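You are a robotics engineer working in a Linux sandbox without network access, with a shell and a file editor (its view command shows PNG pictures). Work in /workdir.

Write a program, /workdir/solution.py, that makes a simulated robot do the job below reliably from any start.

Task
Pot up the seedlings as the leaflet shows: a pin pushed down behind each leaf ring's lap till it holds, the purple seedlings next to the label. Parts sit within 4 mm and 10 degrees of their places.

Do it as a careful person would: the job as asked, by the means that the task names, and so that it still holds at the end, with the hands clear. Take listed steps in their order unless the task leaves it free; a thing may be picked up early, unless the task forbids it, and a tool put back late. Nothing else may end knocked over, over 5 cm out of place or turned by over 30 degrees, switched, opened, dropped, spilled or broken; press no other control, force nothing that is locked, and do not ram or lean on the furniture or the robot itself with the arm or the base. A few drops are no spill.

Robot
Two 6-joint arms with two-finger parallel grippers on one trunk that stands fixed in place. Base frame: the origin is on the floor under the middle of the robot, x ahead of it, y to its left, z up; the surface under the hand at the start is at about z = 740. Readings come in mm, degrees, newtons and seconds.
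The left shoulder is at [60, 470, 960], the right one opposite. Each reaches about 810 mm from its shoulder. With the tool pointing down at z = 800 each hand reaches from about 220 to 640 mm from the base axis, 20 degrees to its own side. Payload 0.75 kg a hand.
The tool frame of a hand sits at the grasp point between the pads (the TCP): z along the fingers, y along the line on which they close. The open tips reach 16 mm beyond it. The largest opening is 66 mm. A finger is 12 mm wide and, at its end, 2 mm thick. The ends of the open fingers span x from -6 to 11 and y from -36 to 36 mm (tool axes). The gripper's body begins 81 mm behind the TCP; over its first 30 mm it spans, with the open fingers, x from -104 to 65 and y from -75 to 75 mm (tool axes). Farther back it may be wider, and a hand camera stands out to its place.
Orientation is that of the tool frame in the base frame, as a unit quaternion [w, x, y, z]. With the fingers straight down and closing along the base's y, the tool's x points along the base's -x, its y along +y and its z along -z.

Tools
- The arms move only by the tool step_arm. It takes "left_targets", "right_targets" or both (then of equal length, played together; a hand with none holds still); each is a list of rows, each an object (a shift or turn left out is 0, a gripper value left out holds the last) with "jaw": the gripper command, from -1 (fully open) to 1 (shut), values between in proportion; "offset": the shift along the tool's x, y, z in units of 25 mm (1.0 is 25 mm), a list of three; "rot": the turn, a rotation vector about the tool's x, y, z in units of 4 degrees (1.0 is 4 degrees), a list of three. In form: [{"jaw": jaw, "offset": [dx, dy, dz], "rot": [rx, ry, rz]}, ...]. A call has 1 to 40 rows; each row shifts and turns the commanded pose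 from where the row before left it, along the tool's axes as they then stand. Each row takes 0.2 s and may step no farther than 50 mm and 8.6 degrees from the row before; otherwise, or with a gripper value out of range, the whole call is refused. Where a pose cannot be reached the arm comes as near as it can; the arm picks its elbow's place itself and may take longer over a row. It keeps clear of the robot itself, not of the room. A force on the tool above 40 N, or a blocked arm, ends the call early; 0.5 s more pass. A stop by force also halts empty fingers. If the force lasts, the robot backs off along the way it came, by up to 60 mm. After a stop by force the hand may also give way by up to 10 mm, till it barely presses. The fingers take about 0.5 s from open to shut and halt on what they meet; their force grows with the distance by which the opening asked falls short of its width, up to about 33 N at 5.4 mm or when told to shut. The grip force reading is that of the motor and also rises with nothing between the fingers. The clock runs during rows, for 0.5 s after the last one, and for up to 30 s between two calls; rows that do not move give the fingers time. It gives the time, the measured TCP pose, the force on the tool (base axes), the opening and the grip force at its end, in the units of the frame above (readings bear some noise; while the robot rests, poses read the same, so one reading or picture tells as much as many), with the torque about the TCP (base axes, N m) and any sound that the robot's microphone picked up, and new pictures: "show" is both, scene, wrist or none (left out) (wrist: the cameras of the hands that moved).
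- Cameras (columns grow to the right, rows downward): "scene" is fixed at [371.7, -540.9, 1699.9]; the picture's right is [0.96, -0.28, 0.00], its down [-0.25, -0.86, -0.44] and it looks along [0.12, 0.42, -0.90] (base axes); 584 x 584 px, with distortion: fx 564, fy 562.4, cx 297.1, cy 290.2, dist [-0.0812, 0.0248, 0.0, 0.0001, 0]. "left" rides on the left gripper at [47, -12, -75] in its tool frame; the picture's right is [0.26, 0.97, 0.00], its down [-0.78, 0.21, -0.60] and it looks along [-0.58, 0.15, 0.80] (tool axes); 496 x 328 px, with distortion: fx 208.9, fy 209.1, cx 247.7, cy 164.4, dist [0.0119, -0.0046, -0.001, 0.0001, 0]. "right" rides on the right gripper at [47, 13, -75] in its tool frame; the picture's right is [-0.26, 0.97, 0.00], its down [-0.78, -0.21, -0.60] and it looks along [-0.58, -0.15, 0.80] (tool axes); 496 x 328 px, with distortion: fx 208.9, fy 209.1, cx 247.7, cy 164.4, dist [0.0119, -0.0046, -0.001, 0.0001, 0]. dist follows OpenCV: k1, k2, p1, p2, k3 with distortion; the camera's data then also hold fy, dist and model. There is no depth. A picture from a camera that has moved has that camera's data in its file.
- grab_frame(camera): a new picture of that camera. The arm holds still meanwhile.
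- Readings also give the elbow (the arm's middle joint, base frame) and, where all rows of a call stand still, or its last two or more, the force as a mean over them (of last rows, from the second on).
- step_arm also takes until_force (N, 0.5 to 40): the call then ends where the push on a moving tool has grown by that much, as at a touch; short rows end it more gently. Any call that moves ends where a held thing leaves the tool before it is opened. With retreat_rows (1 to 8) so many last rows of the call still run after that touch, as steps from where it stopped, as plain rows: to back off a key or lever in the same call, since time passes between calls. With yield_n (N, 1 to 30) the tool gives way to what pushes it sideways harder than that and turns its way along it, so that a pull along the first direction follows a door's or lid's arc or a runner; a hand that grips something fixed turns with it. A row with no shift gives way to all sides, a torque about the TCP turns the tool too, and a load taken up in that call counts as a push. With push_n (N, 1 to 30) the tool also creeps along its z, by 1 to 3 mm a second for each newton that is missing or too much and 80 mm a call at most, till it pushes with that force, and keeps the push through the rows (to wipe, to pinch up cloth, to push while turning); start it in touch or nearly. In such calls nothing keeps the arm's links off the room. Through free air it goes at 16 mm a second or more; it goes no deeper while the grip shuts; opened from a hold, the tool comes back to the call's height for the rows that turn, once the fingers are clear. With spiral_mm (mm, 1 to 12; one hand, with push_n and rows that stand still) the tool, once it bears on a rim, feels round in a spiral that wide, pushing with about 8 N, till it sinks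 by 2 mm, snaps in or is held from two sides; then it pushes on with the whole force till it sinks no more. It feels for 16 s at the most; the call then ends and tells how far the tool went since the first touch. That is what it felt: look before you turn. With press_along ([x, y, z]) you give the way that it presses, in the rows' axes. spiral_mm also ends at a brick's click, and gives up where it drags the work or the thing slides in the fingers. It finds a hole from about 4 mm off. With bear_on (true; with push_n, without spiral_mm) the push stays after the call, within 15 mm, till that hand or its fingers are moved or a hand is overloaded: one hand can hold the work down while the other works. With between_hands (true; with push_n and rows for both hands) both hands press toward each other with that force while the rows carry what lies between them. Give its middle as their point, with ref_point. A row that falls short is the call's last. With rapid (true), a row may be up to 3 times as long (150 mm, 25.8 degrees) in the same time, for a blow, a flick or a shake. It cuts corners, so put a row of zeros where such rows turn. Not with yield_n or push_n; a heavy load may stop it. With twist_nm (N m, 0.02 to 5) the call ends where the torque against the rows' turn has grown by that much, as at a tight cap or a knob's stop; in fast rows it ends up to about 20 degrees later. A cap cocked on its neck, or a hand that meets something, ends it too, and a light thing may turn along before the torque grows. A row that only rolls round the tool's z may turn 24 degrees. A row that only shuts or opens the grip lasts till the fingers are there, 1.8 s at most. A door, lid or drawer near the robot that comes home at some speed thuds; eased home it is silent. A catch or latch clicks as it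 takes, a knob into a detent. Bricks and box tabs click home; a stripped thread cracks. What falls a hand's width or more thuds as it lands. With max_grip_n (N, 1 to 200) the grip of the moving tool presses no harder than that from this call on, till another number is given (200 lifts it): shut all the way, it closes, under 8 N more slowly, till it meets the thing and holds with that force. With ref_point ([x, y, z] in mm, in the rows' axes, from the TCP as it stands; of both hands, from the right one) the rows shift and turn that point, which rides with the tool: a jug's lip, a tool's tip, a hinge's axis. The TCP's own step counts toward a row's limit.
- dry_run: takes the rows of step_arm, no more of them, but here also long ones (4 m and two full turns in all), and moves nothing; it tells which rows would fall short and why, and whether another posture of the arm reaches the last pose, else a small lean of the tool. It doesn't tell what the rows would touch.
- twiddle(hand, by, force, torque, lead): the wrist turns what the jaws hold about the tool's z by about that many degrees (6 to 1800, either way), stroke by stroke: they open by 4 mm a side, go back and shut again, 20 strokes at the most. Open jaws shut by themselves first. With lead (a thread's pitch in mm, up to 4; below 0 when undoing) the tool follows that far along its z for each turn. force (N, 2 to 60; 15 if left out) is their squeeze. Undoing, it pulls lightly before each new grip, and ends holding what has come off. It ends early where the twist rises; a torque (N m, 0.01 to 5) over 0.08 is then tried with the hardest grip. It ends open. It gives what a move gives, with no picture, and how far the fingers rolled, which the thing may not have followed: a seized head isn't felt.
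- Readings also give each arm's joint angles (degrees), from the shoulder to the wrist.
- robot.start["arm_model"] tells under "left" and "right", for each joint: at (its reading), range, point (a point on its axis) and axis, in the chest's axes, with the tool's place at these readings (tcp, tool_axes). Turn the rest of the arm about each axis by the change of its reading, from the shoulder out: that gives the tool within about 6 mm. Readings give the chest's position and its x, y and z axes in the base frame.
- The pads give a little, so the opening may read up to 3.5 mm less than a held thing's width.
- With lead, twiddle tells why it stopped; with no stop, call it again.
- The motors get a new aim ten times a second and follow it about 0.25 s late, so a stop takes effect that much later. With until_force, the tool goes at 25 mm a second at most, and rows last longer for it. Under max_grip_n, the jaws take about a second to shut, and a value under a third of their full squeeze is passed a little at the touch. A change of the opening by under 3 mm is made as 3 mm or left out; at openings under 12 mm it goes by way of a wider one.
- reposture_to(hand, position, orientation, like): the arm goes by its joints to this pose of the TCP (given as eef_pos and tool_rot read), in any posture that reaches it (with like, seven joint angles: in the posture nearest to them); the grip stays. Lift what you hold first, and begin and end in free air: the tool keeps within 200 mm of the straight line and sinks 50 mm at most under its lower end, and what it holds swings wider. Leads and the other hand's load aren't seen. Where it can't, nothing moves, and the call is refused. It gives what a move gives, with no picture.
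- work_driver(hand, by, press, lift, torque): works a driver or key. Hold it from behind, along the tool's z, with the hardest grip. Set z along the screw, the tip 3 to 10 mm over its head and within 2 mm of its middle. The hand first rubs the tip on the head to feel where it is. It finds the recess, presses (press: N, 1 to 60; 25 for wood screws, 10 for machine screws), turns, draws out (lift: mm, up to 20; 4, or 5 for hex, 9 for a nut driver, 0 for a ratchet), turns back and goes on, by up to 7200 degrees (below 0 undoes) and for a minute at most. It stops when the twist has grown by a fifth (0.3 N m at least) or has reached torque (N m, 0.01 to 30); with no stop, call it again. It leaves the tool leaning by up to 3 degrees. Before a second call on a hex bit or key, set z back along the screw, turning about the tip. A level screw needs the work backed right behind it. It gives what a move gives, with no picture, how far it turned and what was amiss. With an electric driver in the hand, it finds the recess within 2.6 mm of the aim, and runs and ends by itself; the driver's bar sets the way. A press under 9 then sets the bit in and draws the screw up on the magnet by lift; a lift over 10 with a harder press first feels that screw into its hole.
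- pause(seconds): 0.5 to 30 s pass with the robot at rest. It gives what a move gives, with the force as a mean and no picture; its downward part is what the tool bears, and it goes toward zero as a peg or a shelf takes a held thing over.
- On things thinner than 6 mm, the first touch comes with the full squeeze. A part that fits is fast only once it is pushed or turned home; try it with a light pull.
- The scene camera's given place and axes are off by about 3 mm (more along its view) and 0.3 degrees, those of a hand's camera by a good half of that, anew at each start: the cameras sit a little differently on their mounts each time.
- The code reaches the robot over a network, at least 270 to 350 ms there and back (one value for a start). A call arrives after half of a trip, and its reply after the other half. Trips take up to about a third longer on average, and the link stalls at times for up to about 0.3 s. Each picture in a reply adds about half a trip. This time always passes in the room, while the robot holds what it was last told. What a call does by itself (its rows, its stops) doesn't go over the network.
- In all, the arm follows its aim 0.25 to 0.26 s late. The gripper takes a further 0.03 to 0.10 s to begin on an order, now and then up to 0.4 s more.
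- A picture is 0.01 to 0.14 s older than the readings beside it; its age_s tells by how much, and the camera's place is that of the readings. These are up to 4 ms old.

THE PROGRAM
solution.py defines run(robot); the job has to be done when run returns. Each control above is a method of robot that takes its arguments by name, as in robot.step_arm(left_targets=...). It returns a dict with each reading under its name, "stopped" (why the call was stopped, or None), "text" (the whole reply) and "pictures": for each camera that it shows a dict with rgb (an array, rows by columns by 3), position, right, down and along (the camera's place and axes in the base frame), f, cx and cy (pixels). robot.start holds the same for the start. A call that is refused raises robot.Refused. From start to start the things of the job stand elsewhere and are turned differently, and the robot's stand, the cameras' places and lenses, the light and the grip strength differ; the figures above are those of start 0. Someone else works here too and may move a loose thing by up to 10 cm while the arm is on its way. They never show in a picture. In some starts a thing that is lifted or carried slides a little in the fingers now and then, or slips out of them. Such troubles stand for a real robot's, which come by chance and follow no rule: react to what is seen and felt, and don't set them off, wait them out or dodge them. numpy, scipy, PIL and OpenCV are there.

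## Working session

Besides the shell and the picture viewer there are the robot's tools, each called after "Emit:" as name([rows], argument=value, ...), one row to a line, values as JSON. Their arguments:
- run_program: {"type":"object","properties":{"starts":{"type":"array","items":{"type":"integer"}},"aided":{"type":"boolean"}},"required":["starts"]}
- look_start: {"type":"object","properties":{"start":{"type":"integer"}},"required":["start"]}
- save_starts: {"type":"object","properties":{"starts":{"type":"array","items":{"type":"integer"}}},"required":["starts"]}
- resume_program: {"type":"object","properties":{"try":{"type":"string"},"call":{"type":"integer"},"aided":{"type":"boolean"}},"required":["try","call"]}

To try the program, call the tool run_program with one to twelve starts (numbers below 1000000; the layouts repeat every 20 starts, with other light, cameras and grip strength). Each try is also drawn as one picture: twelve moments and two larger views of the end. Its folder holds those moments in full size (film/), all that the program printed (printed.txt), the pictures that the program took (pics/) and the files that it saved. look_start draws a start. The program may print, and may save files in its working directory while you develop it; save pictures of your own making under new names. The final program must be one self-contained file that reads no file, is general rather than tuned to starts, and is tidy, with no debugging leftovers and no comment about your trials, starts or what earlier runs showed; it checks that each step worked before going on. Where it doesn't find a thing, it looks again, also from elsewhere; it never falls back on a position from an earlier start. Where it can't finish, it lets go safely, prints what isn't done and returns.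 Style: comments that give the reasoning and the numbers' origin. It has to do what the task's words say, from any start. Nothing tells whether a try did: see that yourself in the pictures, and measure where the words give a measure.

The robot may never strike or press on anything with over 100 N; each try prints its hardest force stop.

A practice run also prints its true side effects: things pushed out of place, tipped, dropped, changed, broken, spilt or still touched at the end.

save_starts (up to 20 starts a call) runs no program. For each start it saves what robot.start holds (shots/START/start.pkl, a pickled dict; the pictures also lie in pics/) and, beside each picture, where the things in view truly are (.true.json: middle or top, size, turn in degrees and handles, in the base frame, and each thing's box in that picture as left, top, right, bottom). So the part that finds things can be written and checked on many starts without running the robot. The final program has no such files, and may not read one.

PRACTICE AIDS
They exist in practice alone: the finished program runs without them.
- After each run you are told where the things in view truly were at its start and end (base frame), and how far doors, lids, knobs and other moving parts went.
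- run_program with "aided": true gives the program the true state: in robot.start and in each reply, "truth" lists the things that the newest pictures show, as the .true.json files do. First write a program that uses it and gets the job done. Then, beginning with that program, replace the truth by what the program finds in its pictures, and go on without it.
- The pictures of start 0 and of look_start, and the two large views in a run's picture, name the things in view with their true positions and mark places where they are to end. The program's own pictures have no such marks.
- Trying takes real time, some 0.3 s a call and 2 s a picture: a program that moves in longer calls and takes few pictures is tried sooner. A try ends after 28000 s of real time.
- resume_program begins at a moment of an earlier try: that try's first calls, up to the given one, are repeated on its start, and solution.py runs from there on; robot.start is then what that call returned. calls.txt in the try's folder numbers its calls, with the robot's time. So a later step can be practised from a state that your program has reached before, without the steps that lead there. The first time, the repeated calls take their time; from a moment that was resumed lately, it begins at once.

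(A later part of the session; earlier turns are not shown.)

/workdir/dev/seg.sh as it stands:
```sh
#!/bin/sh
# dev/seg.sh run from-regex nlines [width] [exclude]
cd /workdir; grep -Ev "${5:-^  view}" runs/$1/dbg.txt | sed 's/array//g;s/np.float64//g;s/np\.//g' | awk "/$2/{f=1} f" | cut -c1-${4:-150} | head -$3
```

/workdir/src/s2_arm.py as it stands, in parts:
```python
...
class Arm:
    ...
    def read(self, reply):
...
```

```bash
cd /workdir && cat src/s9_steps.py
```

```text
    # -- finding, taking and carrying parts --

    def note(self, parts):
        """Remember parts that a picture shows outside their seats."""
        for part in parts:
            if all(apart(part.place, self.on_tray(other).place) > 25 for other in self.seated.values() if other.is_like(part)):
                self.forget(part.place)
                self.loose.append(part)

    def forget(self, place):
        self.loose = [part for part in self.loose if apart(part.place, place) > 20]

    def search(self, view, wanted, centre, half):
        """Note the parts of one kind round a place, on the boards or on the mat."""
        found = wanted.search(view, centre, half)
        self.note(part.put(at(part.place, TABLE + part.HEIGHT), part.axes) if self.mat.room(part.place[None])[0] > 0
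                  and not self.over_tray(part.place) else part for part in found)

    def find(self, arm, wanted):
        """A loose part like the wanted one. The table is looked over from its board or from where one was lost."""
        board = self.mat.middle + [-30, 310 * np.sign(arm.shoulder[1]), 0]  # a board lies on each side of the mat
        first = board if arm.lost_at is None else arm.lost_at
        spots = [first] + [board + [x, y, 0] for x in (-60, 60) for y in np.arange(-400, 401, 100)]
        for spot in sorted(spots, key=lambda spot: min(apart(spot, board), apart(spot, first))):
            parts = [part for part in self.loose if part.is_like(wanted)]
            if parts and spot is not arm.lost_at:
                return min(parts, key=lambda part: apart(part.place, first))
            spot = at(spot, BOARD + wanted.HEIGHT)
            if apart(spot, arm.shoulder) < 720:
                self.search(look_at(arm, spot, 0, 5, 935), wanted, spot, 170)
        raise Trouble(f"no {wanted.NAME} is seen")

    def see_board(self, arm):
        """Find the pins' board. The hand faces the mat, so that the row of pins runs across the picture."""
        for dx, dy in sorted(itertools.product((0, -70, 70), (0, -50, 50, 100)), key=np.linalg.norm):
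            spot = self.mat.middle + [dx - 30, dy + 215, 0]
            fit = search_board(look_at(arm, spot, -85 - arm.facing(spot), 10, 960), spot)
            if fit:
                return fit.values
        raise Trouble("the pins' board is not seen")

    def take_pin(self, arm, goal):
        """Pins are too thin to be told from afar, so the hand goes from holder to holder."""
        for _ in HOLDERS:
            if self.board_pose is None:
                self.board_pose = self.see_board(arm)
            holder = placed(HOLDERS[self.holder % len(HOLDERS)], self.board_pose)
            try:
                return self.take(arm, Pin(at(holder, self.board + Pin.HEIGHT), np.eye(3)), goal)
            except Trouble:
                self.board_pose, self.holder = None, self.holder + 1  # perhaps the board has been moved
        raise Trouble("no pin is found")

    def take(self, arm, part, *goals):
        """Grip a part so that the arm can take it to the goals."""
        arm.opening, arm.lost_at = part.OPENING, part.place
        for _ in range(5):
            part = part.upright(arm.facing(part.place) - 185 - part.yaw if isinstance(part, Pin) else 0)
            held = plan_grip(arm, part, *goals)
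            view = arm.travel(*part.raised(part.LOOK).hand_pose(held), CLEAR, look=True)
            seen = part.locate(view)
            if not seen:
                self.forget(arm.lost_at)
                if not isinstance(part, Pin):
                    self.search(view, part, part.place, 130)
                raise Trouble(f"the {part.NAME} is no longer where it was")
            shift, twist, _ = seen.off(part)
            part = seen.upright(0 if seen.sure else 60)  # a lap that isn't seen may be behind a finger
            if seen.sure and shift < 5 and twist < 8:
                break
        else:
            raise Trouble(f"the {part.NAME} is not seen clearly")
        place, axes = part.hand_pose(held)
        arm.move(place + (part.LOOK - 20) * UP, axes)
        arm.bring(held.place, part.place, axes, 1.2)
        arm.jaws(*part.GRIP, rows=7)
        if arm.width < SHUT:
            self.let_go(arm, part)
            raise Trouble(f"the fingers have missed the {part.NAME}")
        arm.held, arm.source, arm.grip = part.within(arm.tool), part, arm.tool
        self.forget(arm.lost_at)

    def carry(self, arm, goal, height):
        """Take the held part to a pose, and see how it now lies in the hand. Returns the picture."""
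        if arm.slack(*goal.hand_pose(arm.held)) < -5:
            self.put_back(arm)
            raise Trouble(f"the {goal.NAME} can't be taken to its place as it is held")
        view = arm.travel(*goal.hand_pose(arm.held), height, look=True)
        for shift in 0 * UP, 25 * UP, 12 * arm.axes[:, 1]:  # against another background it may show better
            view = arm.move(arm.place + shift, look=True) if shift.any() else view
            part = arm.width > SHUT and arm.held.carried(view.tool).locate(view, gripped=True)
            if part:
                arm.held, arm.lost_at = part.within(view.tool), None
                break
        else:
            # The opening tells whether a part is still there, but for a ring, which is not gripped tight.
            if arm.width < SHUT or isinstance(goal, Ring):
                arm.held = None
                raise Trouble(f"the {goal.NAME} is no longer in the hand")
            if not isinstance(goal, Seedling):  # its ring forgives a few millimetres
                raise Trouble(f"the {goal.NAME} is not seen clearly in the hand")
        arm.held.carried(view.tool).hide(view)
        return view

    def hover(self, arm, seat):
        """Carry the held part close above its seat, until both it and the tray are seen to stay put. Returns the picture."""
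        (high, low), height = arm.held.HOVERS, arm.held.CARRY
        above, from_afar = high, np.inf
        for _ in range(8):
            view = self.carry(arm, self.on_tray(seat).raised(above), height)
            moved = self.track_tray(view)
            if moved is None and from_afar > 3:  # too little of it shows from here
                from_afar, moved = self.see_tray(arm), np.inf
            if above == low and (moved or 0) < 3 and not arm.astray:
                return view
            above, height = (high, arm.held.CARRY) if (moved or 0) > 10 or arm.astray else (low, 0)
        raise Trouble("the tray does not stay put")

    def lower(self, arm, goal, entry, end, within=0.7):
        """Line the held part's foot up over its goal at one height, and lower it to another."""
        foot, axes = arm.held.foot, goal.hand_pose(arm.held)[1]
        arm.bring(foot, at(goal.foot, entry), axes, within, step=4.0)
        arm.move(arm.place - (arm.point(foot)[2] - end) * UP, step=3.0, free=False)

    def let_go(self, arm, part):
        """Open the hand and lift it clear. Returns the picture from above."""
        arm.held = None
        arm.jaws(part.OPENING, rows=3)
        view = arm.move(arm.place + (part.LOOK + 5) * UP, look=True)
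        arm.opening = OPEN
        return view

    def put_back(self, arm):
        """Set the held part down where it came from."""
        part = arm.source
        if arm.slack(*part.hand_pose(arm.held)) < -5:  # it has swung too far in the fingers to be set upright there
            part = part.put(part.place, arm.grip.axes @ arm.held.axes)
        arm.travel(*part.raised(30).hand_pose(arm.held), part.CARRY)
        self.lower(arm, part, part.foot[2] + 26, part.foot[2] + 1)
        self.let_go(arm, part)
        self.note([part])

    def check(self, arm, seat, socket, view=None, leeway=1.0):
        """Record a part that is seen to sit within the task's 4 mm and 10 degrees, less what the fit may err."""
        part = None
        self.seated.pop((seat.NAME, socket), None)
        for twist in 0, -30, 30:
            if twist or not view:
                view = look_at(arm, self.on_tray(seat).place, twist, 5, seat.place[2] + 90)
                self.track_tray(view, seat)
            goal = self.on_tray(seat)
            part = goal.locate(view) or part
            shift, twist, tilt = part.off(goal) if part else (np.inf, 0, 0)
            if max(shift / 4, twist / 7, tilt / 6) < leeway and part.sure:
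                self.seated[seat.NAME, socket] = self.in_tray(part)
                return
        arm.lost_at = goal.place
        if not part:  # it may lie across its seat, so no other part can go there
            raise Stuck(f"the {seat.NAME} is not seen in its place")
        self.note([part])
        raise Trouble(f"the {seat.NAME} sits {shift:.1f} mm and {max(twist, tilt):.0f} degrees off")

    # -- steps 2 to 6. Each may be begun anew, also with its part in the hand. --

    def seat_ring(self, socket):
        arm, seat = self.left, ring_seat(socket)
        if not arm.held:
            self.take(arm, self.find(arm, seat), self.on_tray(seat))
            if self.mat.room(arm.source.place[None])[0] == 0:
                # The arm's readings are a little off that far from the tray, and a pin's height can't be seen.
                self.board += (arm.source.foot[2] - self.board) / 2
        self.hover(arm, seat)
        goal, foot = self.on_tray(seat), arm.held.foot
        arm.bring(foot, at(goal.place, COLLAR + 3), goal.hand_pose(arm.held)[1], step=4.0)
        # Squashed, it may rub on the collar and tip in the light grip; let go, it is round again and drops in.
        arm.trim(foot, at(goal.place, COLLAR - 4), 1.2)
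        self.check(arm, seat, socket, self.let_go(arm, seat))

    def see_ring(self, view, ring, tilt=1.0):
        """The ring under the pin, or None. The pin hides the lap, so the ring's turn is taken as it was."""
        view.arm.held.carried(view.tool).hide(view)
        seen = ring.fit(view, (3, 3, 2, tilt, tilt), lap_known=True)
        return seen and seen.put(seen.place, about_z(ring.yaw - seen.yaw) @ seen.axes)

    def seat_pin(self, socket):
        arm, (high, low) = self.left, Pin.HOVERS
        seat = Pin(Ring.POCKET + (Pin.HEIGHT - Pin.DEPTH) * UP, np.eye(3))  # in the ring's frame
        ring = self.on_tray(self.seated["ring", socket])
        fresh = not arm.held
        if fresh:
            self.take_pin(arm, seat.carried(ring))
        # First the pin is held beside the lap, where neither hides the other.
        view = self.carry(arm, seat.moved([0, -7, high, 0, 0, 0]).carried(ring).upright(), Pin.CARRY)
        if fresh:  # now it is known where its point stood, in case it has to be put back
            arm.source = arm.held.carried(arm.grip)
        ring = ring.fit(view, (3, 3, 2, 1, 1), lap_known=True)
        if not ring or not ring.sure:
            self.see_tray(arm)
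            self.check(arm, ring_seat(socket), socket)
            raise Trouble("the ring's lap is not seen")
        pin, tip = seat.carried(ring).upright(), arm.held.foot
        ring = self.see_ring(arm.move(*pin.raised(low).hand_pose(arm.held), step=8, look=True), ring) or ring
        # Pushed onto the leaf's edge, the pin would throw the ring over. So it is first eased in and looked at.
        # Once it is in, it may tilt the ring a little, but must not be drawn back: the ring would come along.
        arm.ease(tip, ring.point(Ring.POCKET), 4)
        seen = self.see_ring(arm.look(), ring, 4.0)
        point = seen and seen.local(arm.point(tip))
        if not seen or point[2] > -2 or abs(np.hypot(*point[:2]) + Ring.POCKET[1]) > 3.5:
            raise Trouble("the pin has missed the gap behind the lap")
        # The loose ring turns with the pin, which is therefore pushed down where the lap ought to be.
        home = ring.upright(self.tray[2] - ring.yaw).point(Ring.POCKET) - (Pin.DEPTH + 4.5) * UP
        arm.press(tip, home, 26)
        if not arm.snapped:
            raise Trouble("the pin does not snap in")
        arm.trim(tip, home, 0.8, np.inf, 2)
        self.seated["pin", socket], self.holder = seat.carried(ring_seat(socket)), self.holder + 1
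        self.check(arm, ring_seat(socket), socket, self.let_go(arm, seat))

    def relay_place(self, seedling, seat):
        """A free place on the mat where the right hand can leave a seedling for the left one, both most upright."""
        spots = self.mat.places(21)  # the plug's foot needs 14 mm, the open hand 70 from whatever is tall
        spots = spots[~self.over_tray(spots, 23)]
        others = [part.place for part in self.loose if apart(part.place, seedling.place) > 20]
        for other in *placed(np.r_[SOCKETS, [SLOT]], self.tray), *others:
            spots = spots[np.linalg.norm((spots - other)[:, :2], axis=1) > 75]
        far = np.maximum(*(np.linalg.norm((spots - arm.shoulder)[:, :2], axis=1) for arm in (self.left, self.right)))
        for lean, yaw in itertools.product(range(0, 31, 4), range(0, 360, 20) if len(spots) else ()):
            place = seedling.put(at(spots[far.argmin()], TABLE + seedling.HEIGHT), about_z(self.tray[2] + yaw))
            if any(holds(self.left, (place, self.on_tray(seat)), lean)) and any(holds(self.right, (place, seedling), lean)):
                return place
        raise Trouble("there is no room on the mat to pass the seedling on")

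    def relay(self, seat):
        """The seedlings are out of the left arm's reach, and the rings out of the right one's."""
        arm = self.right
        park(self.left)
        seedling = arm.source if arm.held else self.find(arm, seat)
        place = self.relay_place(seedling.upright(), seat)
        if not arm.held:
            self.take(arm, seedling, place)
        self.carry(arm, place.raised(30), Seedling.CARRY)
        self.lower(arm, place, TABLE + 6, TABLE, 2.0)
        seedling = place.locate(self.let_go(arm, place))
        park(arm)
        if not seedling:
            arm.lost_at = place.place
            raise Trouble("the seedling is not seen where it was set down")
        self.note([seedling])
        return seedling

    def seat_seedling(self, socket):
        arm, seat = self.left, seedling_seat(socket)
        if not arm.held:
            near = [part for part in self.loose if part.is_like(seat) and apart(part.place, arm.shoulder) < 615]
            self.take(arm, near[0] if near else self.relay(seat), self.on_tray(seat))
        self.hover(arm, seat)
        # Opening inside the ring, a finger would hook it. So the fingers stay 3 mm above it, and the plug drops the rest.
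        goal, foot, rim = self.on_tray(seat), arm.held.foot, SEAT + Ring.HEIGHT
        end = rim + 3 + max((foot - TIP_CORNERS) @ goal.hand_pose(arm.held)[1][2])
        self.lower(arm, goal, rim + 3, end)
        arm.trim(foot, at(goal.place, end), 0.8, 1.5, 4)
        self.check(arm, seat, socket, self.let_go(arm, seat))

    def seat_label(self, socket):
        arm = self.right
        seat = self.in_tray(self.on_tray(Label(SLOT + 62 * UP, np.eye(3))).seen_from(arm.shoulder))
        if not arm.held:
            park(self.left)
            self.see_tray(arm)
            self.take(arm, self.find(arm, seat).seen_from(arm.shoulder), self.on_tray(seat))
        # The slot's funnel forgives 2 mm, so the slot itself is measured, in one picture with the label's point.
        view = self.hover(arm, seat)
        closer = fit_slot(view, self.tray)
        self.tray = self.tray if closer is None else closer
        goal, tip = self.on_tray(seat), arm.held.foot
        arm.move(*goal.raised(SLOT[2] + 6 - goal.foot[2]).hand_pose(arm.held), step=4.0)
        # It goes in without force, and from 4 N on it would slide out of the fingers.
        arm.ease(tip, at(goal.foot, SLOT[2]), 7)
        if arm.point(tip)[2] > SLOT[2] - 4:
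            raise Trouble("the label has met the slot's edge")
        arm.press(tip, goal.foot, 2)
        self.check(arm, seat, socket, self.let_go(arm, seat))

    def inspect(self):
        """A last look at the seedlings, which the hand may have brushed when it came with the next part."""
        park(self.right)
        self.see_tray(self.left)
        for socket in range(6):
            self.check(self.left, seedling_seat(socket), socket, leeway=1.4)

    def undone(self):
        """What is still to do, in the leaflet's order."""
        return [("tray", 0)] * (not self.tray_within(2)) + [
            (name, socket) for name, count in (("ring", 6), ("pin", 6), ("seedling", 6), ("label", 1))
            for socket in range(count) if (name, socket) not in self.seated]

    def work(self):
        """Do the first step that isn't done, until none is left or one has failed six times."""
        failures = collections.Counter()
        while True:
            name, socket = (self.undone() + [("last look", 0)])[0]
            try:
                for arm in self.left, self.right:
                    if arm.held and arm.held.NAME != name:
                        self.put_back(arm)
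                if not self.undone():
                    return self.inspect()
                getattr(self, "seat_" + name)(socket)
            except Trouble as trouble:
                print(f"{name} {socket + 1}: {trouble}")
                failures[name, socket] += 1
                if failures[name, socket] > 5 or isinstance(trouble, Stuck):
                    raise

    def leave(self, arm):
        """Set down what the hand still holds, and take the hand away."""
        if arm.held:
            self.put_back(arm)
        park(arm)


def run(robot):
    job = Job(robot)
    try:
        for arm in job.left, job.right:
            arm.reposture(arm.shoulder + [250, 0, 10], DOWN)
        job.work()
    except (Trouble, robot.Refused) as trouble:
        print(f"Giving up: {trouble}")
    for arm in job.left, job.right:
        try:
            job.leave(arm)
        except (Trouble, robot.Refused) as trouble:
            print(f"The {arm.side} hand is not clear: {trouble}")
    undone = ", ".join(f"{name} {socket + 1}" for name, socket in job.undone())
    print(f"Not done: {undone}" if undone else "All six seedlings are potted up, and the label is in.")
```

```bash
cd /workdir && cat dev/e20.py; cat dev/dbg.py | head -80; ls runs/040_start33; cat runs/040_start33/printed.txt | tail -30
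```

```text
UNTIL=None
KEY={'ring':'ring','pin':'pin','seedling':'seedl','label':'label'}
def _sh(self,a,r):
    arm=a[0];r=arm.source;return (arm.held.NAME,'at',B(r),'true',tru(arm,KEY[r.NAME],r.place),'lean %.0f'%tilt_of(-arm.axes[:,2]),'w',arm.width)
trace(Job,'take',_sh)
trace(Job,'carry',lambda s,a,r:(a[0].held.place.round(1),turn_of(a[0].held.axes.T@a[0].axes.T@a[1].axes).round(1),'sh %.2f'%a[0].held.match.share if hasattr(a[0].held,'match') else '','w',a[0].width))
trace(Job,'track_tray',lambda s,a,r:(None if r is None else round(r,1),s.tray.round(1)))
trace(Job,'check',lambda s,a,r:(a[1].NAME,a[2],B(s.seated[a[1].NAME,a[2]]),'true',tru(a[0],KEY[a[1].NAME],s.on_tray(a[1]).place),'tray',[(t['centre'],t['yaw']) for t in things(a[0].reply,'tray')]))
trace(Job,'relay_place',lambda s,a,r:B(r))
trace(Job,'find',lambda s,a,r:(r.NAME,r.colour,B(r),len(s.loose)))
trace(Arm,"press",lambda s,a,r:(s.snapped,(s.point(a[0])-a[1]).round(1)))
trace(Arm,"ease",lambda s,a,r:(s.point(a[0])-a[1]).round(1))
trace(Job,'see_board')
trace(Job,'see_ring',lambda s,a,r:r and (B(r),r.sure,'tip in ring',r.local(a[0].arm.point(a[0].arm.held.foot)).round(1)))
_be=Arm.bear
def _bear(self,in_tool,target,load):
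    _be(self,in_tool,target,load);log('  bear z %.1f load %.1f'%(self.point(in_tool)[2],load),(self.point(in_tool)-target).round(1),'lag %.1f'%((self.command-self.joints-self.lead(self.joints,1))[1]/self.give(in_tool)[1]),'F',self.force[2],'w',self.width)
Arm.bear=_bear
logtrims()
for _n in ('tray',*KEY):
    def _mk(name,f):
        def wrapper(self,k):
            log('##',name,k,'t=%.0f'%max(self.left.reply['time'],self.right.reply['time']))
            try: f(self,k)
            except Trouble as e: log('FAILED',name,k,e);raise
            if not any(n==name for n,_ in self.undone()):
                checkpoint(self,name,self.left.robot)
                if name==UNTIL: raise Done()
        return wrapper
    setattr(Job,'seat_'+_n,_mk(_n,getattr(Job,'seat_'+_n)))
class Done(Exception): pass
_run=run
def run(robot):
    try:
        if robot.start['time']<1: return _run(robot)
        j=restore(robot);j.goal=j.goal if j.goal is not None else j.tray.copy()
        j.work()
        for a in j.left,j.right: j.leave(a)
    except Done: pass
    except Trouble as e: log('TROUBLE',e)
    finally: dump(robot)
np.set_printoptions(precision=2,suppress=True,linewidth=200)
_dbg=open('dbg.txt','w')
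def log(*a): print(*a,file=_dbg,flush=True)
def things(r,key): return [t for t in r['truth'] if key in t['name']]
def say(a,tag=''):
    log(tag,'t=%.1f'%a.reply['time'],a.side[0],a.place,'F',a.force,'w',a.width,'g',a.reply[a.side+'_grip_force'],'cmd-q',a.command-a.joints,a.reply['stopped'])
import pickle
LOG=[]
_vi=View.__init__
def _view_init(self,arm):
    _vi(self,arm);self.n=len(LOG)
    import inspect
    tag='/'.join(f.function for f in inspect.stack()[2:8] if f.function not in('send','follow','travel','move','look','run','<listcomp>','<module>','wrapper'))
    LOG.append(dict(side=arm.side,tag=tag,reply=arm.reply,error=arm.error.copy(),mount=arm.mount.copy()));log('  view',self.n,tag,'t=%.0f'%arm.reply['time'])
View.__init__=_view_init
def trace(cls,name,show=lambda self,a,r:r):
    f=getattr(cls,name)
    def wrapper(self,*a,**k):
        try: r=f(self,*a,**k)
        except Trouble as e: log(name,'TROUBLE',e);raise
        log(name,show(self,a,r));return r
    setattr(cls,name,wrapper)
_rd=Arm.read
def _read(self,reply):
    _rd(self,reply)
    if reply.get('stopped'): log(' STOP',self.side,reply['stopped'][:90],self.place,self.width,reply[self.side+'_grip_force'])
    for w in ('click','thud','crack','snap'):
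        if w in reply.get('text',''):
            i=reply['text'].index(w);log(' SOUND',reply['text'][max(0,i-60):i+60].replace('\n',' '))
Arm.read=_read
def _pack(o):
    if isinstance(o,(Job,Arm,Mat,Body)): return ('OBJ',type(o).__name__,{k:_pack(v) for k,v in vars(o).items() if k not in('robot','match','reply','view')})
    if isinstance(o,dict): return {k:_pack(v) for k,v in o.items()}
    if isinstance(o,list): return [_pack(v) for v in o]
    return o
def _unpack(o):
    if isinstance(o,tuple) and len(o)==3 and isinstance(o[0],str) and o[0]=='OBJ':
        x=object.__new__(globals()[o[1]]);vars(x).update({k:_unpack(v) for k,v in o[2].items()});return x
    if isinstance(o,dict): return {k:_unpack(v) for k,v in o.items()}
    if isinstance(o,list): return [_unpack(v) for v in o]
    return o
def checkpoint(j,name,robot):
    t=max(j.left.reply['time'],j.right.reply['time'])
    pickle.dump((_pack(j),t,vars(robot).get('first',robot.start)),open(name+'.state','wb'));log('CHECKPOINT',name,'t=%.1f'%t)
def restore(robot):
    import glob
    best=None
    for f in sorted(glob.glob('/workdir/runs/*/*.state')):
        s=pickle.load(open(f,'rb'))
        if np.abs(s[0][2]['left'][2]['joints']-Arm.__dict__['inverse'](_unpack(s[0][2]['left']),*_pose(robot.start,'left'))).max()<0.6 and abs(s[1]-robot.start['time'])<8 and (best is None or abs(s[1]-robot.start['time'])<=abs(best[1]-robot.start['time'])): best=s;log('state',f)
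    j=_unpack(best[0]);robot.first=best[2]
    for k,v in vars(Job(type('R',(),{'start':best[2]}))).items(): vars(j).setdefault(k,v)
    for a in j.left,j.right:
        for k,v in vars(Arm(type('R',(),{'start':best[2]}),a.side)).items(): vars(a).setdefault(k,v)
        a.robot=robot;a.read(robot.start)
    return j
def _pose(reply,side):
    w,*v=unit(np.array(reply[side+'_tool_rot']));return np.array(reply[side+'_eef_pos']),turn(unit(np.array(v))*2*np.degrees(np.arctan2(np.linalg.norm(v),w)))
def dump(robot): pickle.dump(dict(start=vars(robot).get('first',robot.start),log=LOG),open('log.pkl','wb'))
def B(b): return None if b is None else (b.place.round(1),round(float(b.yaw),1),round(b.tilt,1))
def tru(arm,key,near):
    T=[t for t in arm.reply.get('truth',[]) if key in t['name']]
    if not T: return None
    t=min(T,key=lambda t:apart(t['centre'],near));return (t['centre'],t['yaw'],t['tilt']) if apart(t['centre'],near)<45 else None
_fo=Arm.follow
_mv=open('moves.txt','w')
def _follow(self,path,*a,**k):
    q0=self.joints.copy();r=_fo(self,path,*a,**k)
    print('t=%.0f'%self.reply['time'],self.side[0],'want',path[-1]-q0,'short',path[-1]-self.joints,'mid',self.leads.mean(0),file=_mv,flush=True);return r
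Arm.follow=_follow
def logtrims():
    _tr=Arm.trim
    def _trim(self,in_tool,target,*a,**k):
        m0=target-self.point(in_tool);t0=self.reply['time'];_tr(self,in_tool,target,*a,**k);log(' trim',m0,'->',target-self.point(in_tool),'%.1fs'%(self.reply['time']-t0))
    Arm.trim=_trim
calls.txt
dbg.txt
film.png
label.state
moves.txt
pin.state
printed.txt
ring.state
seedling.state
solution.py
tray.state
ring 3: the ring is no longer where it was
pin 5: the ring sits 2.3 mm and 9 degrees off
pin 6: the pin has missed the gap behind the lap
pin 6: the pin has missed the gap behind the lap
All six seedlings are potted up, and the label is in.
```

```bash
cd /workdir && wc runs/040_start33/dbg.txt && grep -n -i "check\|== " runs/040_start33/dbg.txt | cut -c1-220 | head -90
```

```text
  624  5854 37761 runs/040_start33/dbg.txt
28:CHECKPOINT tray t=144.5
45:check ('ring', 0, (array([ 68.9,  25. , 789.6]), 0.1, 1.2), 'true', ([366.0, 33.0, 771.0], -177.0, 0), 'tray', [([434.0, 58.0, 757.0], -177.0)])
62:check ('ring', 1, (array([ -1.3,  25.8, 788.9]), 0.1, 0.8), 'true', ([436.0, 36.0, 771.0], -178.0, 0), 'tray', [([434.0, 58.0, 757.0], -177.0)])
85:check ('ring', 2, (array([-70.9,  25.7, 788.1]), 0.4, 0.9), 'true', ([506.0, 39.0, 771.0], -178.0, 0), 'tray', [([434.0, 58.0, 757.0], -177.0)])
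101:check ('ring', 3, (array([ 69.3, -44.9, 790.1]), 0.0, 1.0), 'true', ([362.0, 102.0, 771.0], -178.0, 0), 'tray', [([434.0, 58.0, 757.0], -177.0)])
119:check ('ring', 4, (array([ -1.3, -45. , 789.3]), -0.3, 1.4), 'true', ([432.0, 106.0, 771.0], -178.0, 0), 'tray', [([434.0, 58.0, 757.0], -177.0)])
135:check ('ring', 5, (array([-70.5, -44.2, 789.1]), 0.1, 1.9), 'true', ([501.0, 109.0, 771.0], -177.0, 0), 'tray', [([434.0, 58.0, 757.0], -177.0)])
136:CHECKPOINT ring t=410.1
171:  view 59 _follow/look_at/check t=479
173:check ('ring', 0, (array([ 70.2,  24.4, 790.3]), -5.5, 1.7), 'true', ([365.0, 33.0, 771.0], 176.0, 0), 'tray', [([434.0, 58.0, 757.0], -177.0)])
204:  view 65 _follow/look_at/check t=531
206:check ('ring', 1, (array([  0.1,  25.1, 789. ]), -3.2, 1.5), 'true', ([436.0, 36.0, 771.0], 179.0, 0), 'tray', [([434.0, 58.0, 757.0], -177.0)])
233:check ('ring', 2, (array([-68.7,  25.2, 788.3]), -5.2, 0.7), 'true', ([505.0, 39.0, 771.0], 177.0, 0), 'tray', [([434.0, 58.0, 757.0], -177.0)])
272:check ('ring', 3, (array([ 72. , -42.8, 790.1]), -1.9, 0.7), 'true', ([362.0, 101.0, 771.0], 179.0, 0), 'tray', [([434.0, 58.0, 757.0], -177.0)])
305:  view 81 _follow/look_at/check t=688
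307:  view 82 _follow/look_at/check t=692
309:check TROUBLE the ring sits 2.3 mm and 9 degrees off
328:check ('ring', 4, (array([ -0. , -45.9, 788.9]), -0.8, 1.2), 'true', ([431.0, 107.0, 771.0], -179.0, 0), 'tray', [([434.0, 58.0, 757.0], -177.0)])
329:CHECKPOINT ring t=746.6
402:check ('ring', 5, (array([-69.6, -45.6, 788.7]), -5.9, 0.5), 'true', ([501.0, 109.0, 771.0], 175.0, 0), 'tray', [([434.0, 58.0, 757.0], -177.0)])
403:CHECKPOINT pin t=863.2
427:check ('seedling', 0, (array([ 69.2,  26.5, 795.3]), -0.4, 0.4), 'true', ([366.0, 29.0, 795.0], -177.0, 0), 'tray', [([434.0, 58.0, 757.0], -177.0)])
453:check ('seedling', 1, (array([ -0.5,  25.9, 795.1]), 0.3, 0.2), 'true', ([435.0, 32.0, 795.0], -177.0, 0), 'tray', [([434.0, 58.0, 757.0], -177.0)])
477:check ('seedling', 2, (array([-70. ,  25. , 794.6]), 0.5, 0.1), 'true', ([506.0, 36.0, 795.0], -175.0, 0), 'tray', [([434.0, 58.0, 757.0], -177.0)])
500:check ('seedling', 3, (array([ 69.2, -45.3, 797.2]), 1.3, 0.4), 'true', ([362.0, 100.0, 795.0], -175.0, 0), 'tray', [([434.0, 58.0, 757.0], -177.0)])
523:check ('seedling', 4, (array([ -1.3, -44.7, 795.3]), 1.2, 0.2), 'true', ([431.0, 104.0, 795.0], -176.0, 0), 'tray', [([434.0, 58.0, 757.0], -177.0)])
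572:check ('seedling', 5, (array([-70.5, -44.3, 795.5]), 1.4, 0.2), 'true', ([501.0, 106.0, 795.0], -175.0, 0), 'tray', [([434.0, 58.0, 757.0], -177.0)])
573:CHECKPOINT seedling t=1472.3
603:check ('label', 0, (array([  1.1,  73.5, 835.8]), 179.6, 0.9), 'true', ([437.0, -15.0, 795.0], 3.0, 3), 'tray', [([434.0, 58.0, 757.0], -177.0)])
604:CHECKPOINT label t=1546.2
607:  view 168 _follow/look_at/check t=1561
609:check ('seedling', 0, (array([ 69.7,  26.9, 796. ]), -0.6, 0.2), 'true', ([366.0, 29.0, 795.0], -177.0, 0), 'tray', [([434.0, 58.0, 757.0], -177.0)])
610:  view 169 _follow/look_at/check t=1564
612:check ('seedling', 1, (array([ -0.9,  27.1, 795.7]), -0.3, 0.2), 'true', ([435.0, 32.0, 795.0], -177.0, 0), 'tray', [([434.0, 58.0, 757.0], -177.0)])
613:  view 170 _follow/look_at/check t=1566
615:check ('seedling', 2, (array([-71.9,  26.5, 793.8]), 0.5, 0.2), 'true', ([506.0, 36.0, 795.0], -175.0, 0), 'tray', [([434.0, 58.0, 757.0], -177.0)])
616:  view 171 _follow/look_at/check t=1571
618:check ('seedling', 3, (array([ 69.1, -44.9, 796.3]), 1.4, 0.3), 'true', ([362.0, 100.0, 795.0], -175.0, 0), 'tray', [([434.0, 58.0, 757.0], -177.0)])
619:  view 172 _follow/look_at/check t=1574
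621:check ('seedling', 4, (array([  0.4, -45.2, 796.6]), 0.5, 0.3), 'true', ([431.0, 104.0, 795.0], -176.0, 0), 'tray', [([434.0, 58.0, 757.0], -177.0)])
622:  view 173 _follow/look_at/check t=1577
624:check ('seedling', 5, (array([-71. , -43.6, 795.2]), 2.4, 0.1), 'true', ([501.0, 106.0, 795.0], -175.0, 0), 'tray', [([434.0, 58.0, 757.0], -177.0)])
```

```bash
cd /workdir && cat > dev/yaws.py <<'E'
import sys,re,glob,numpy as np
rows=[]
for d in sorted(sum((glob.glob('runs/%s_*'%a) for a in sys.argv[1:]),[])):
    try: L=open(d+'/dbg.txt').read().split('\n')
    except: continue
    step=None;out=[]
    for l in L:
        if l.startswith('##'): step=l.split()[1]
        m=re.match(r"check \('ring', (\d), \(array\(\[(.*?)\]\), (\S+), (\S+)\), 'true', \(\[(.*?)\], (\S+), (\S+)\), 'tray', \[\(\[(.*?)\], (\S+)\)",l)
        if m and step=='pin':
            k=int(m[1]);meas=float(m[3]);true=(float(m[6])-float(m[9])+180)%360-180
            out.append('%d: %5.1f/%3.0f'%(k,meas,true));rows.append((k,meas,true))
        if 'check TROUBLE the ring' in l and step=='pin': out.append('['+l.split('sits')[-1]+']')
    print(d[5:],' '.join(out))
r=np.array(rows)
for k in range(6): s=r[r[:,0]==k];print(k,len(s),s[:,1].mean().round(1),s[:,2].mean().round(1),s[:,2].std().round(1))
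print('meas-true',(r[:,1]-r[:,2]).mean().round(2),(r[:,1]-r[:,2]).std().round(2))
E
python3 dev/yaws.py 039 040; dev/seg.sh 040_start33 '## pin 0' 40 200
```

```text
## pin 0 t=410
see_board [496.66 284.38  -4.53]
 trim [-1.14  0.64 -0.04] -> [-0.17  0.04 -0.16] 1.6s
take ('pin', 'at', (([381.3, 204.8, 790.2]), 135.8, 0.0), 'true', ([380.0, 207.0, 768.0], 177.0, 3), 'lean 0', 'w', 1.4)
carry (([3.2, 0.4, 7.4]), ([0.5, 5.5, 0.2]), 'sh 1.00', 'w', 1.4)
see_ring ((([364.2,  29.2, 789.6]), -178.0, 0.7), True_, 'tip in ring', ([ -1. , -20.2,   9.2]))
 trim [ -0.89   0.44 -11.92] -> [  0.4   -0.27 -11.65] 1.8s
  bear z 797.6 load 1.2 [ 0.5 -1.4 10.5] lag 0.0 F 3.2 w 1.4
 trim [ -0.49   1.41 -10.54] -> [ -0.1    0.12 -10.25] 1.6s
  bear z 795.9 load 1.2 [ 0.7 -1.1  8.8] lag 0.6 F 4.0 w 1.4
 trim [-0.7   1.09 -8.85] -> [-1.3  -0.2  -8.69] 4.8s
  bear z 793.1 load 1.2 [-1.   0.   6.1] lag -0.2 F 2.4 w 1.4
 trim [ 0.99 -0.05 -6.08] -> [ 0.98 -0.25 -5.88] 4.9s
  bear z 789.8 load 1.2 [0.7 0.7 2.7] lag -0.7 F 2.3 w 1.4
 trim [-0.71 -0.69 -2.73] -> [ 0.68  0.18 -1.48] 4.8s
  bear z 786.6 load 1.2 [ 1.2  0.7 -0.4] lag 0.0 F 3.4 w 1.4
 trim [-1.21 -0.74  0.4 ] -> [ 0.08 -0.46  2.14] 3.2s
  bear z 783.7 load 1.2 [ 0.1  0.2 -3.3] lag 0.4 F 2.8 w 1.4
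ease [ 0.4 -0.2 -6. ]
see_ring ((([363.9,  29.8, 790.2]), -178.0, 2.3), False, 'tip in ring', ([ -0.5, -20.7,  -6.6]))
  bear z 781.6 load 1.5 [-0.1 -0.5 17.5] lag 1.3 F 4.3 w 1.4
  bear z 775.3 load 3.0 [-1.5  2.  11.2] lag -0.1 F 2.6 w 1.4
  bear z 773.1 load 1.5 [-0.6  1.2  9. ] lag 0.1 F 5.0 w 1.4
  bear z 771.1 load 1.6 [ 0.7 -0.2  7. ] lag 0.6 F 4.2 w 1.4
 SOUND  0.0, 0.0001], [0.0, 1.0, 0.0], [-0.0001, 0.0, 1.0]] heard: snap
  bear z 768.1 load 2.2 [-0.2  1.   4. ] lag 0.8 F 5.9 w 1.4
press (True, ([-0. ,  0.7,  5. ]))
 trim [ 0.04 -0.73 -4.98] -> [ 0.04 -0.73 -4.98] 0.0s
track_tray (3.1, ([ 434.2,   55.9, -178.5]))
check ('ring', 0, (([ 70.2,  24.4, 790.3]), -5.5, 1.7), 'true', ([365.0, 33.0, 771.0], 176.0, 0), 'tray', [([434.0, 58.0, 757.0], -177.0)])
## pin 1 t=479
 trim [-0.04 -1.34 -0.54] -> [-0.37 -0.31 -0.74] 1.6s
take ('pin', 'at', (([425.7, 201.9, 790.2]), 139.0, 0.0), 'true', ([424.0, 205.0, 768.0], -177.0, 3), 'lean 0', 'w', 1.4)
carry (([3.5, 0.6, 7.8]), ([0.3, 7.5, 0.1]), 'sh 1.00', 'w', 1.4)
see_ring ((([434.7,  31.7, 789.2]), -178.1, 0.7), True_, 'tip in ring', ([ -1.6, -19.4,   7.3]))
 trim [-1.45  1.33 -9.93] -> [ 0.71 -1.76 -9.96] 5.1s
  bear z 791.0 load 1.2 [-1.5  0.9  4.3] lag -1.3 F 0.9 w 1.4
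 trim [ 1.52 -0.95 -4.32] -> [ 0.13 -0.35 -9.28] 3.2s
  bear z 794.1 load 1.2 [0.7 0.3 7.3] lag 0.8 F 3.4 w 1.4
 trim [-0.68 -0.27 -7.34] -> [-0.28  0.02 -7.17] 1.6sTraceback (most recent call last):
  File "/workdir/dev/yaws.py", line 11, in <module>
    k=int(m[1]);meas=float(m[3]);true=(float(m[6])-float(m[9])+180)%360-180
                                                   ~~~~~^^^^^^
ValueError: could not convert string to float: '-179.0)]'
```

```bash
cd /workdir && sed -i 's/\\], (\\S+)\\)",l)/\\], ([-\\d.]+)\\)",l)/' dev/yaws.py && python3 dev/yaws.py 039 040
```

```text
039_start11 0:  -1.7/ -2 1:  -1.7/ -1 2:   0.6/  1 3:  -6.0/ -7 4:   3.1/  2 5:  -2.6/ -3
039_start12 0:  -3.2/ -3 1:  -5.3/ -5 2:  -1.6/ -2 3:  -2.6/ -3 4:  -0.7/ -1 5:  -0.6/ -1
039_start13 0:   0.6/  1 1:  -3.8/ -4 2:  -5.4/ -6 3:  -1.7/ -2 4:  -3.7/ -5 5:  -0.9/ -1
039_start16 0:  -5.8/ -6 1:  -1.8/ -2 2:  -6.4/ -7 3:  -1.1/ -2 4:  -2.9/ -4 [check TROUBLE the ring is not seen in its place]
039_start17 0:  -1.4/ -1 1:  -2.2/ -2 2:  -4.5/ -5 3:   0.1/  0 4:  -0.1/ -1 5:   1.2/  1
039_start18 0:  -0.4/ -1 1:  -0.2/ -1 2:  -2.8/ -3 3:  -1.4/ -2 4:  -4.9/ -6 5:  -2.4/ -3
040_start19 0:  -0.1/  0 1:  -2.3/ -3 2:  -3.7/ -4 3:  -4.3/ -4 4:  -0.6/ -1 [ 1.4 mm and 8 degrees off]
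040_start20 0:  -1.5/ -1 1:  -1.2/ -2 2:  -1.5/ -2 3:  -0.3/ -1 4:  -1.0/ -1 5:  -2.3/ -3
040_start21 0:  -1.3/ -2 1:   2.8/  2 2:  -3.7/ -4 3:  -0.9/ -2 4:  -3.8/ -5 5:  -3.0/ -4
040_start22 0:  -2.0/ -3 1:   1.5/  1 2:  -3.7/ -5 3:  -1.3/ -3 4:  -0.0/ -1 5:  -2.1/ -3
040_start23 0:  -0.2/ -1 1:   3.0/  2 2:  -0.2/ -1 3:   0.0/ -1 4:  -1.8/ -3 [ 1.4 mm and 8 degrees off]
040_start24 0:  -3.9/ -4 1:  -2.2/ -2 2:  -5.3/ -5 3:  -0.2/ -2 4:  -0.2/ -1 5:   0.5/  0
040_start33 0:  -5.5/ -7 1:  -3.2/ -4 2:  -5.2/ -6 3:  -1.9/ -4 [ 2.3 mm and 9 degrees off] 5:  -5.9/ -8
040_start36 0:  -1.4/ -2 1:   0.2/ -1 2:  -4.6/ -5 3:   0.5/  0 4:   0.1/ -1 5:  -6.3/ -7
0 14 -2.0 -2.3 2.1
1 14 -1.2 -1.6 2.1
2 14 -3.4 -3.9 2.1
3 14 -1.5 -2.4 1.8
4 13 -1.3 -2.2 2.2
5 11 -2.2 -2.9 2.6
meas-true 0.58 0.57
```

```bash
cd /workdir && grep -H "" runs/0[3-4]*/printed.txt | grep -v "^runs/03[0-4]" | cut -c6-140 | grep -v "All six" | head -80; grep -l "no longer in the hand" runs/*/dbg.txt
```

```text
035_start2/printed.txt:seat_pin 1: the pin has met the leaf's edge
036_start6/printed.txt:the pin is no longer where it was
036_start6/printed.txt:seat_pin 4: the pin has met the leaf's edge
037_start10/printed.txt:ring 2: the ring sits 1.5 mm and 9 degrees off
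037_start7/printed.txt:ring 4: the ring sits 6.7 mm and 14 degrees off
037_start7/printed.txt:pin 1: the ring's lap is not seen
037_start7/printed.txt:pin 6: the ring's lap is not seen
037_start7/printed.txt:pin 6: the pin does not snap in
037_start7/printed.txt:pin 6: the ring sits 1.2 mm and 16 degrees off
037_start7/printed.txt:pin 6: no pin is found
037_start7/printed.txt:pin 6: no pin is found
037_start7/printed.txt:pin 6: no pin is found
037_start7/printed.txt:Giving up: no pin is found
037_start7/printed.txt:Not done: pin 6, seedling 1, seedling 2, seedling 3, seedling 4, seedling 5, seedling 6, label 1
037_start8/printed.txt:pin 1: the pin has met the leaf's edge
037_start8/printed.txt:label 1: the label is not seen in its place
037_start8/printed.txt:Giving up: the label is not seen in its place
037_start8/printed.txt:Not done: label 1
037_start9/printed.txt:seedling 1: there is no room on the mat to pass the seedling on
037_start9/printed.txt:seedling 1: there is no room on the mat to pass the seedling on
037_start9/printed.txt:seedling 1: there is no room on the mat to pass the seedling on
037_start9/printed.txt:seedling 1: there is no room on the mat to pass the seedling on
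037_start9/printed.txt:seedling 1: there is no room on the mat to pass the seedling on
037_start9/printed.txt:seedling 1: there is no room on the mat to pass the seedling on
037_start9/printed.txt:Giving up: there is no room on the mat to pass the seedling on
037_start9/printed.txt:Not done: seedling 1, seedling 2, seedling 3, seedling 4, seedling 5, seedling 6, label 1
038_start11/printed.txt:pin 3: the pin has missed the gap behind the lap
038_start11/printed.txt:pin 3: the ring sits 15.7 mm and 7 degrees off
038_start11/printed.txt:ring 3: the ring is not seen clearly
038_start11/printed.txt:ring 3: the ring is not seen clearly
038_start11/printed.txt:ring 3: the ring is out of the left arm's reach
038_start11/printed.txt:ring 3: the ring is not seen clearly
038_start11/printed.txt:ring 3: the ring is not seen clearly
038_start11/printed.txt:ring 3: the ring is not seen clearly
038_start11/printed.txt:Giving up: the ring is not seen clearly
038_start11/printed.txt:Not done: ring 3, pin 3, pin 4, pin 5, pin 6, seedling 1, seedling 2, seedling 3, seedling 4, seedling 5, seedl
038_start12/printed.txt:ring 1: the ring can't be taken to its place as it is held
038_start12/printed.txt:ring 3: the ring is out of the left arm's reach
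038_start12/printed.txt:ring 3: the ring is out of the left arm's reach
038_start12/printed.txt:ring 3: the ring is out of the left arm's reach
038_start12/printed.txt:ring 3: the ring is out of the left arm's reach
038_start12/printed.txt:ring 3: the ring is out of the left arm's reach
038_start12/printed.txt:ring 3: the ring is out of the left arm's reach
038_start12/printed.txt:Giving up: the ring is out of the left arm's reach
038_start12/printed.txt:Not done: ring 3, ring 4, ring 5, ring 6, pin 1, pin 2, pin 3, pin 4, pin 5, pin 6, seedling 1, seedling 2, see
038_start13/printed.txt:ring 4: the ring has caught on its collar's edge
038_start13/printed.txt:ring 4: the ring has caught on its collar's edge
038_start13/printed.txt:ring 4: the ring has caught on its collar's edge
038_start13/printed.txt:ring 4: the ring has caught on its collar's edge
038_start13/printed.txt:ring 4: the ring has caught on its collar's edge
038_start13/printed.txt:ring 4: the left arm stopped: out of reach
038_start13/printed.txt:Giving up: the left arm stopped: out of reach
038_start13/printed.txt:The left hand is not clear: the left arm stopped: out of reach
038_start13/printed.txt:Not done: ring 4, ring 5, ring 6, pin 1, pin 2, pin 3, pin 4, pin 5, pin 6, seedling 1, seedling 2, seedling 3,
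038_start14/printed.txt:ring 3: the ring has caught on its collar's edge
038_start14/printed.txt:ring 3: the ring can't be taken to its place as it is held
038_start14/printed.txt:ring 3: the ring is no longer in the hand
038_start14/printed.txt:ring 3: the ring has caught on its collar's edge
038_start14/printed.txt:ring 4: the ring is no longer where it was
038_start14/printed.txt:ring 6: the ring has caught on its collar's edge
038_start14/printed.txt:seedling 1: the seedling sits 4.0 mm and 1 degrees off
038_start14/printed.txt:seedling 6: the seedling sits 4.5 mm and 20 degrees off
038_start14/printed.txt:label 1: the label has met the slot's edge
038_start14/printed.txt:last look 1: the tray is not seen
038_start14/printed.txt:last look 1: the tray is not seen
038_start14/printed.txt:last look 1: the tray is not seen
038_start14/printed.txt:last look 1: the tray is not seen
038_start14/printed.txt:last look 1: the tray is not seen
038_start14/printed.txt:last look 1: the tray is not seen
038_start14/printed.txt:Giving up: the tray is not seen
038_start15/printed.txt:ring 2: the ring has caught on its collar's edge
038_start15/printed.txt:ring 4: the ring has caught on its collar's edge
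038_start15/printed.txt:seedling 5: the seedling sits 3.9 mm and 0 degrees off
038_start15/printed.txt:last look 1: the tray is not seen
038_start16/printed.txt:ring 3: the ring has caught on its collar's edge
038_start16/printed.txt:ring 3: the ring can't be taken to its place as it is held
038_start16/printed.txt:ring 6: the ring has caught on its collar's edge
038_start16/printed.txt:ring 6: the ring can't be taken to its place as it is held
038_start16/printed.txt:ring 6: the ring has caught on its collar's edge
038_start16/printed.txt:ring 6: the ring can't be taken to its place as it is held
runs/031_start0/dbg.txt
runs/033_start0/dbg.txt
runs/038_start14/dbg.txt
runs/039_start18/dbg.txt
runs/040_start20/dbg.txt
```

```bash
cd /workdir && for r in 039_start18 040_start20; do echo "=== $r"; cat runs/$r/printed.txt; grep -n -B14 -A16 "carry TROUBLE.*no longer in the hand" runs/$r/dbg.txt | sed 's/array//g; s/np\.//g' | cut -c1-200; done
```

```text
=== 039_start18
ring 4: the ring is no longer in the hand
All six seedlings are potted up, and the label is in.
74- trim [-0.44 -0.62  1.93] -> [-0.38  0.04 -1.73] 3.4s
75- trim [-0.38  0.04 -8.73] -> [ 0.47 -0.39 -1.73] 2.2s
76-  view 36 _follow/let_go/seat_ring t=286
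77-check ('ring', 2, (([-70.4,  24.8, 788. ]), -0.4, 0.5), 'true', ([461.0, 53.0, 771.0], -178.0, 0), 'tray', [([389.0, 73.0, 757.0], -177.0)])
78-## ring 3 t=286
79-find ('ring', None, (([494.1, 491.3, 784.8]), -0.0, 1.6), 1)
80-  view 37 _follow/take/seat_ring t=297
81-  view 38 _follow/take/seat_ring t=305
82- trim [ 1.38 -0.67  1.59] -> [0.69 0.59 1.33] 3.4s
83- STOP left stopped in row 5 (left hand): the held thing left the tool; the commanded pose is now the  [498.62 492.75 780.12] 35.8 2.3
84-take ('ring', 'at', (([493.9, 492.4, 781.5]), -117.8, 0.0), 'true', ([494.0, 494.0, 765.0], -115.0, 0), 'lean 0', 'w', 30.4)
85-  view 39 _follow/carry/hover t=328
86-  view 40 _follow/carry/hover t=330
87-  view 41 _follow/carry/hover t=332
88:carry TROUBLE the ring is no longer in the hand
89-FAILED ring 3 the ring is no longer in the hand
90-## ring 3 t=332
91-  view 42 _follow/look_at/find t=338
92-find ('ring', None, (([497.8, 497.6, 783.9]), -115.8, 1.2), 1)
93-  view 43 _follow/take/seat_ring t=341
94- trim [-1.14 -0.64 -1.14] -> [-0.05 -0.55 -1.16] 1.7s
95-take ('ring', 'at', (([498.2, 496.7, 781.3]), -115.7, 0.0), 'true', ([499.0, 498.0, 765.0], -115.0, 0), 'lean 0', 'w', 35.1)
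96-  view 44 _follow/carry/hover t=358
97-carry (([ 3.4, -0. ,  1.3]), ([ 0.3,  0.2, -0.4]), 'sh 0.96', 'w', 35.1)
98-track_tray (3.1, ([ 386.1,   68.9, -178.2]))
99-  view 45 _follow/carry/hover t=360
100-carry (([ 3.4, -0. ,  1.1]), ([-0.1,  0.2, -0.3]), 'sh 0.96', 'w', 35.1)
101-track_tray (0.4, ([ 385.8,   69.1, -178.2]))
102- trim [-0.25  0.21  0.53] -> [-0.25  0.21  0.53] 0.0s
103- trim [-0.25  0.21 -6.47] -> [ 0.36 -0.38 -0.07] 3.8s
104-  view 46 _follow/let_go/seat_ring t=370
=== 040_start20
ring 2: the ring is no longer in the hand
ring 6: the ring sits 6.3 mm and 11 degrees off
All six seedlings are potted up, and the label is in.
52-track_tray (0.7, ([ 428.2,   77.3, -178.8]))
53- trim [-1.3   0.66 -0.41] -> [ 0.66 -0.16 -1.2 ] 8.1s
54- trim [ 0.66 -0.16 -8.2 ] -> [-0.11  0.24 -0.5 ] 2.2s
55-  view 32 _follow/let_go/seat_ring t=239
56-check ('ring', 0, (([ 69.9,  25.2, 789.1]), 0.0, 0.7), 'true', ([361.0, 56.0, 771.0], -178.0, 0), 'tray', [([429.0, 81.0, 757.0], -178.0)])
57-## ring 1 t=239
58-find ('ring', None, (([534.8, 299.4, 785.7]), -59.0, 0.7), 2)
59-  view 33 _follow/take/seat_ring t=247
60- trim [-0.67  0.49  0.54] -> [-0.67  0.49  0.54] 0.0s
61- STOP left stopped in row 5 (left hand): the held thing left the tool; the commanded pose is now the  [538.4  302.36 783.17] 35.2 0.9
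62-take ('ring', 'at', (([536.7, 299.5, 783.6]), -59.2, 0.0), 'true', ([537.0, 301.0, 765.0], -57.0, 0), 'lean 0', 'w', 35.2)
63-  view 34 _follow/carry/hover t=267
64-  view 35 _follow/carry/hover t=269
65-  view 36 _follow/carry/hover t=271
66:carry TROUBLE the ring is no longer in the hand
67-FAILED ring 1 the ring is no longer in the hand
68-## ring 1 t=271
69-  view 37 _follow/look_at/find t=276
70-find ('ring', None, (([538.5, 298.2, 785.2]), -57.4, 0.7), 2)
71-  view 38 _follow/take/seat_ring t=282
72- trim [0.55 0.32 1.06] -> [0.55 0.32 1.06] 0.0s
73- STOP left stopped in row 7 (left hand): the held thing left the tool; the commanded pose is now the  [540.98 300.98 782.26] 35.0 1.2
74-take ('ring', 'at', (([539.5, 298.4, 783.3]), -57.9, 0.0), 'true', ([538.0, 300.0, 765.0], -57.0, 0), 'lean 0', 'w', 34.8)
75-  view 39 _follow/carry/hover t=302
76-carry (([ 3.3,  0.1, -1.1]), ([-0.4,  0.3, -1. ]), 'sh 0.89', 'w', 34.8)
77-track_tray (1.7, ([ 428.5,   78.5, -178.6]))
78-  view 40 _follow/carry/hover t=304
79-carry (([ 3.3,  0.1, -1.1]), ([-0.1,  0.3, -0.2]), 'sh 0.92', 'w', 34.8)
80-track_tray (0.4, ([ 428.2,   78.6, -178.6]))
81- trim [-0.19 -0.08  0.82] -> [-0.19 -0.08  0.82] 0.0s
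82- trim [-0.19 -0.08 -6.18] -> [ 0.23 -0.97 -1.4 ] 5.2s
```

```bash
cd /workdir && cp -r src tmp/src_ctx9a && cat dev/sub.py && cat src/s*.py > /tmp/all.py && python3 - <<'E'
import ast,re,collections
s=open('/tmp/all.py').read();t=ast.parse(s)
defs=set()
for n in ast.walk(t):
    if isinstance(n,(ast.FunctionDef,ast.ClassDef)): defs.add(n.name)
    if isinstance(n,ast.Name) and isinstance(n.ctx,ast.Store) and n.id.isupper(): defs.add(n.id)
    if isinstance(n,ast.Attribute) and isinstance(n.ctx,ast.Store): defs.add(n.attr)
loads=collections.Counter()
for n in ast.walk(t):
    if isinstance(n,ast.Name) and isinstance(n.ctx,ast.Load): loads[n.id]+=1
    if isinstance(n,ast.Attribute) and isinstance(n.ctx,ast.Load): loads[n.attr]+=1
print('unused',[d for d in defs if not loads[d]])
for f in ast.walk(t):
    if isinstance(f,ast.FunctionDef):
        st={n.id for n in ast.walk(f) if isinstance(n,ast.Name) and isinstance(n.ctx,ast.Store)}|{a.arg for a in f.args.args}
        ld={n.id for n in ast.walk(f) if isinstance(n,ast.Name) and isinstance(n.ctx,ast.Load)}
        u=st-ld-{'_','self','cls'}
        if u: print(f.name,u)
print(max(len(l) for l in s.split('\n')), sum(len(l)>120 for l in s.split('\n')))
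E
grep -n "jaws(\|calibrate_mount\|\.force" /tmp/all.py
```

```text
def sub(fn,*pairs):
    import glob
    fn=glob.glob('/workdir/src/'+fn+'*.py')[0] if '/' not in fn else fn
    s=open(fn).read()
    for a,b in pairs:
        assert a in s,(fn,a)
        s=s.replace(a,b)
    open(fn,'w').write(s)
unused ['seat_label', 'seat_seedling', 'seat_tray', 'seat_ring', 'seat_pin', 'run', 'PINCH', 'pixels_per_mm']
134 23
238:        self.force = np.array(reply[self.side + "_force"], float)
476:    def jaws(self, opening, force=200, rows=4, look=False):
724:def calibrate_mount(arm, views):
1339:            calibrate_mount(arm, views + boards)
1445:            arm.jaws(0, 20, 8)
1450:            arm.jaws(OPEN)
1546:        arm.jaws(*part.GRIP, rows=7)
1598:        arm.jaws(part.OPENING, rows=3)
```

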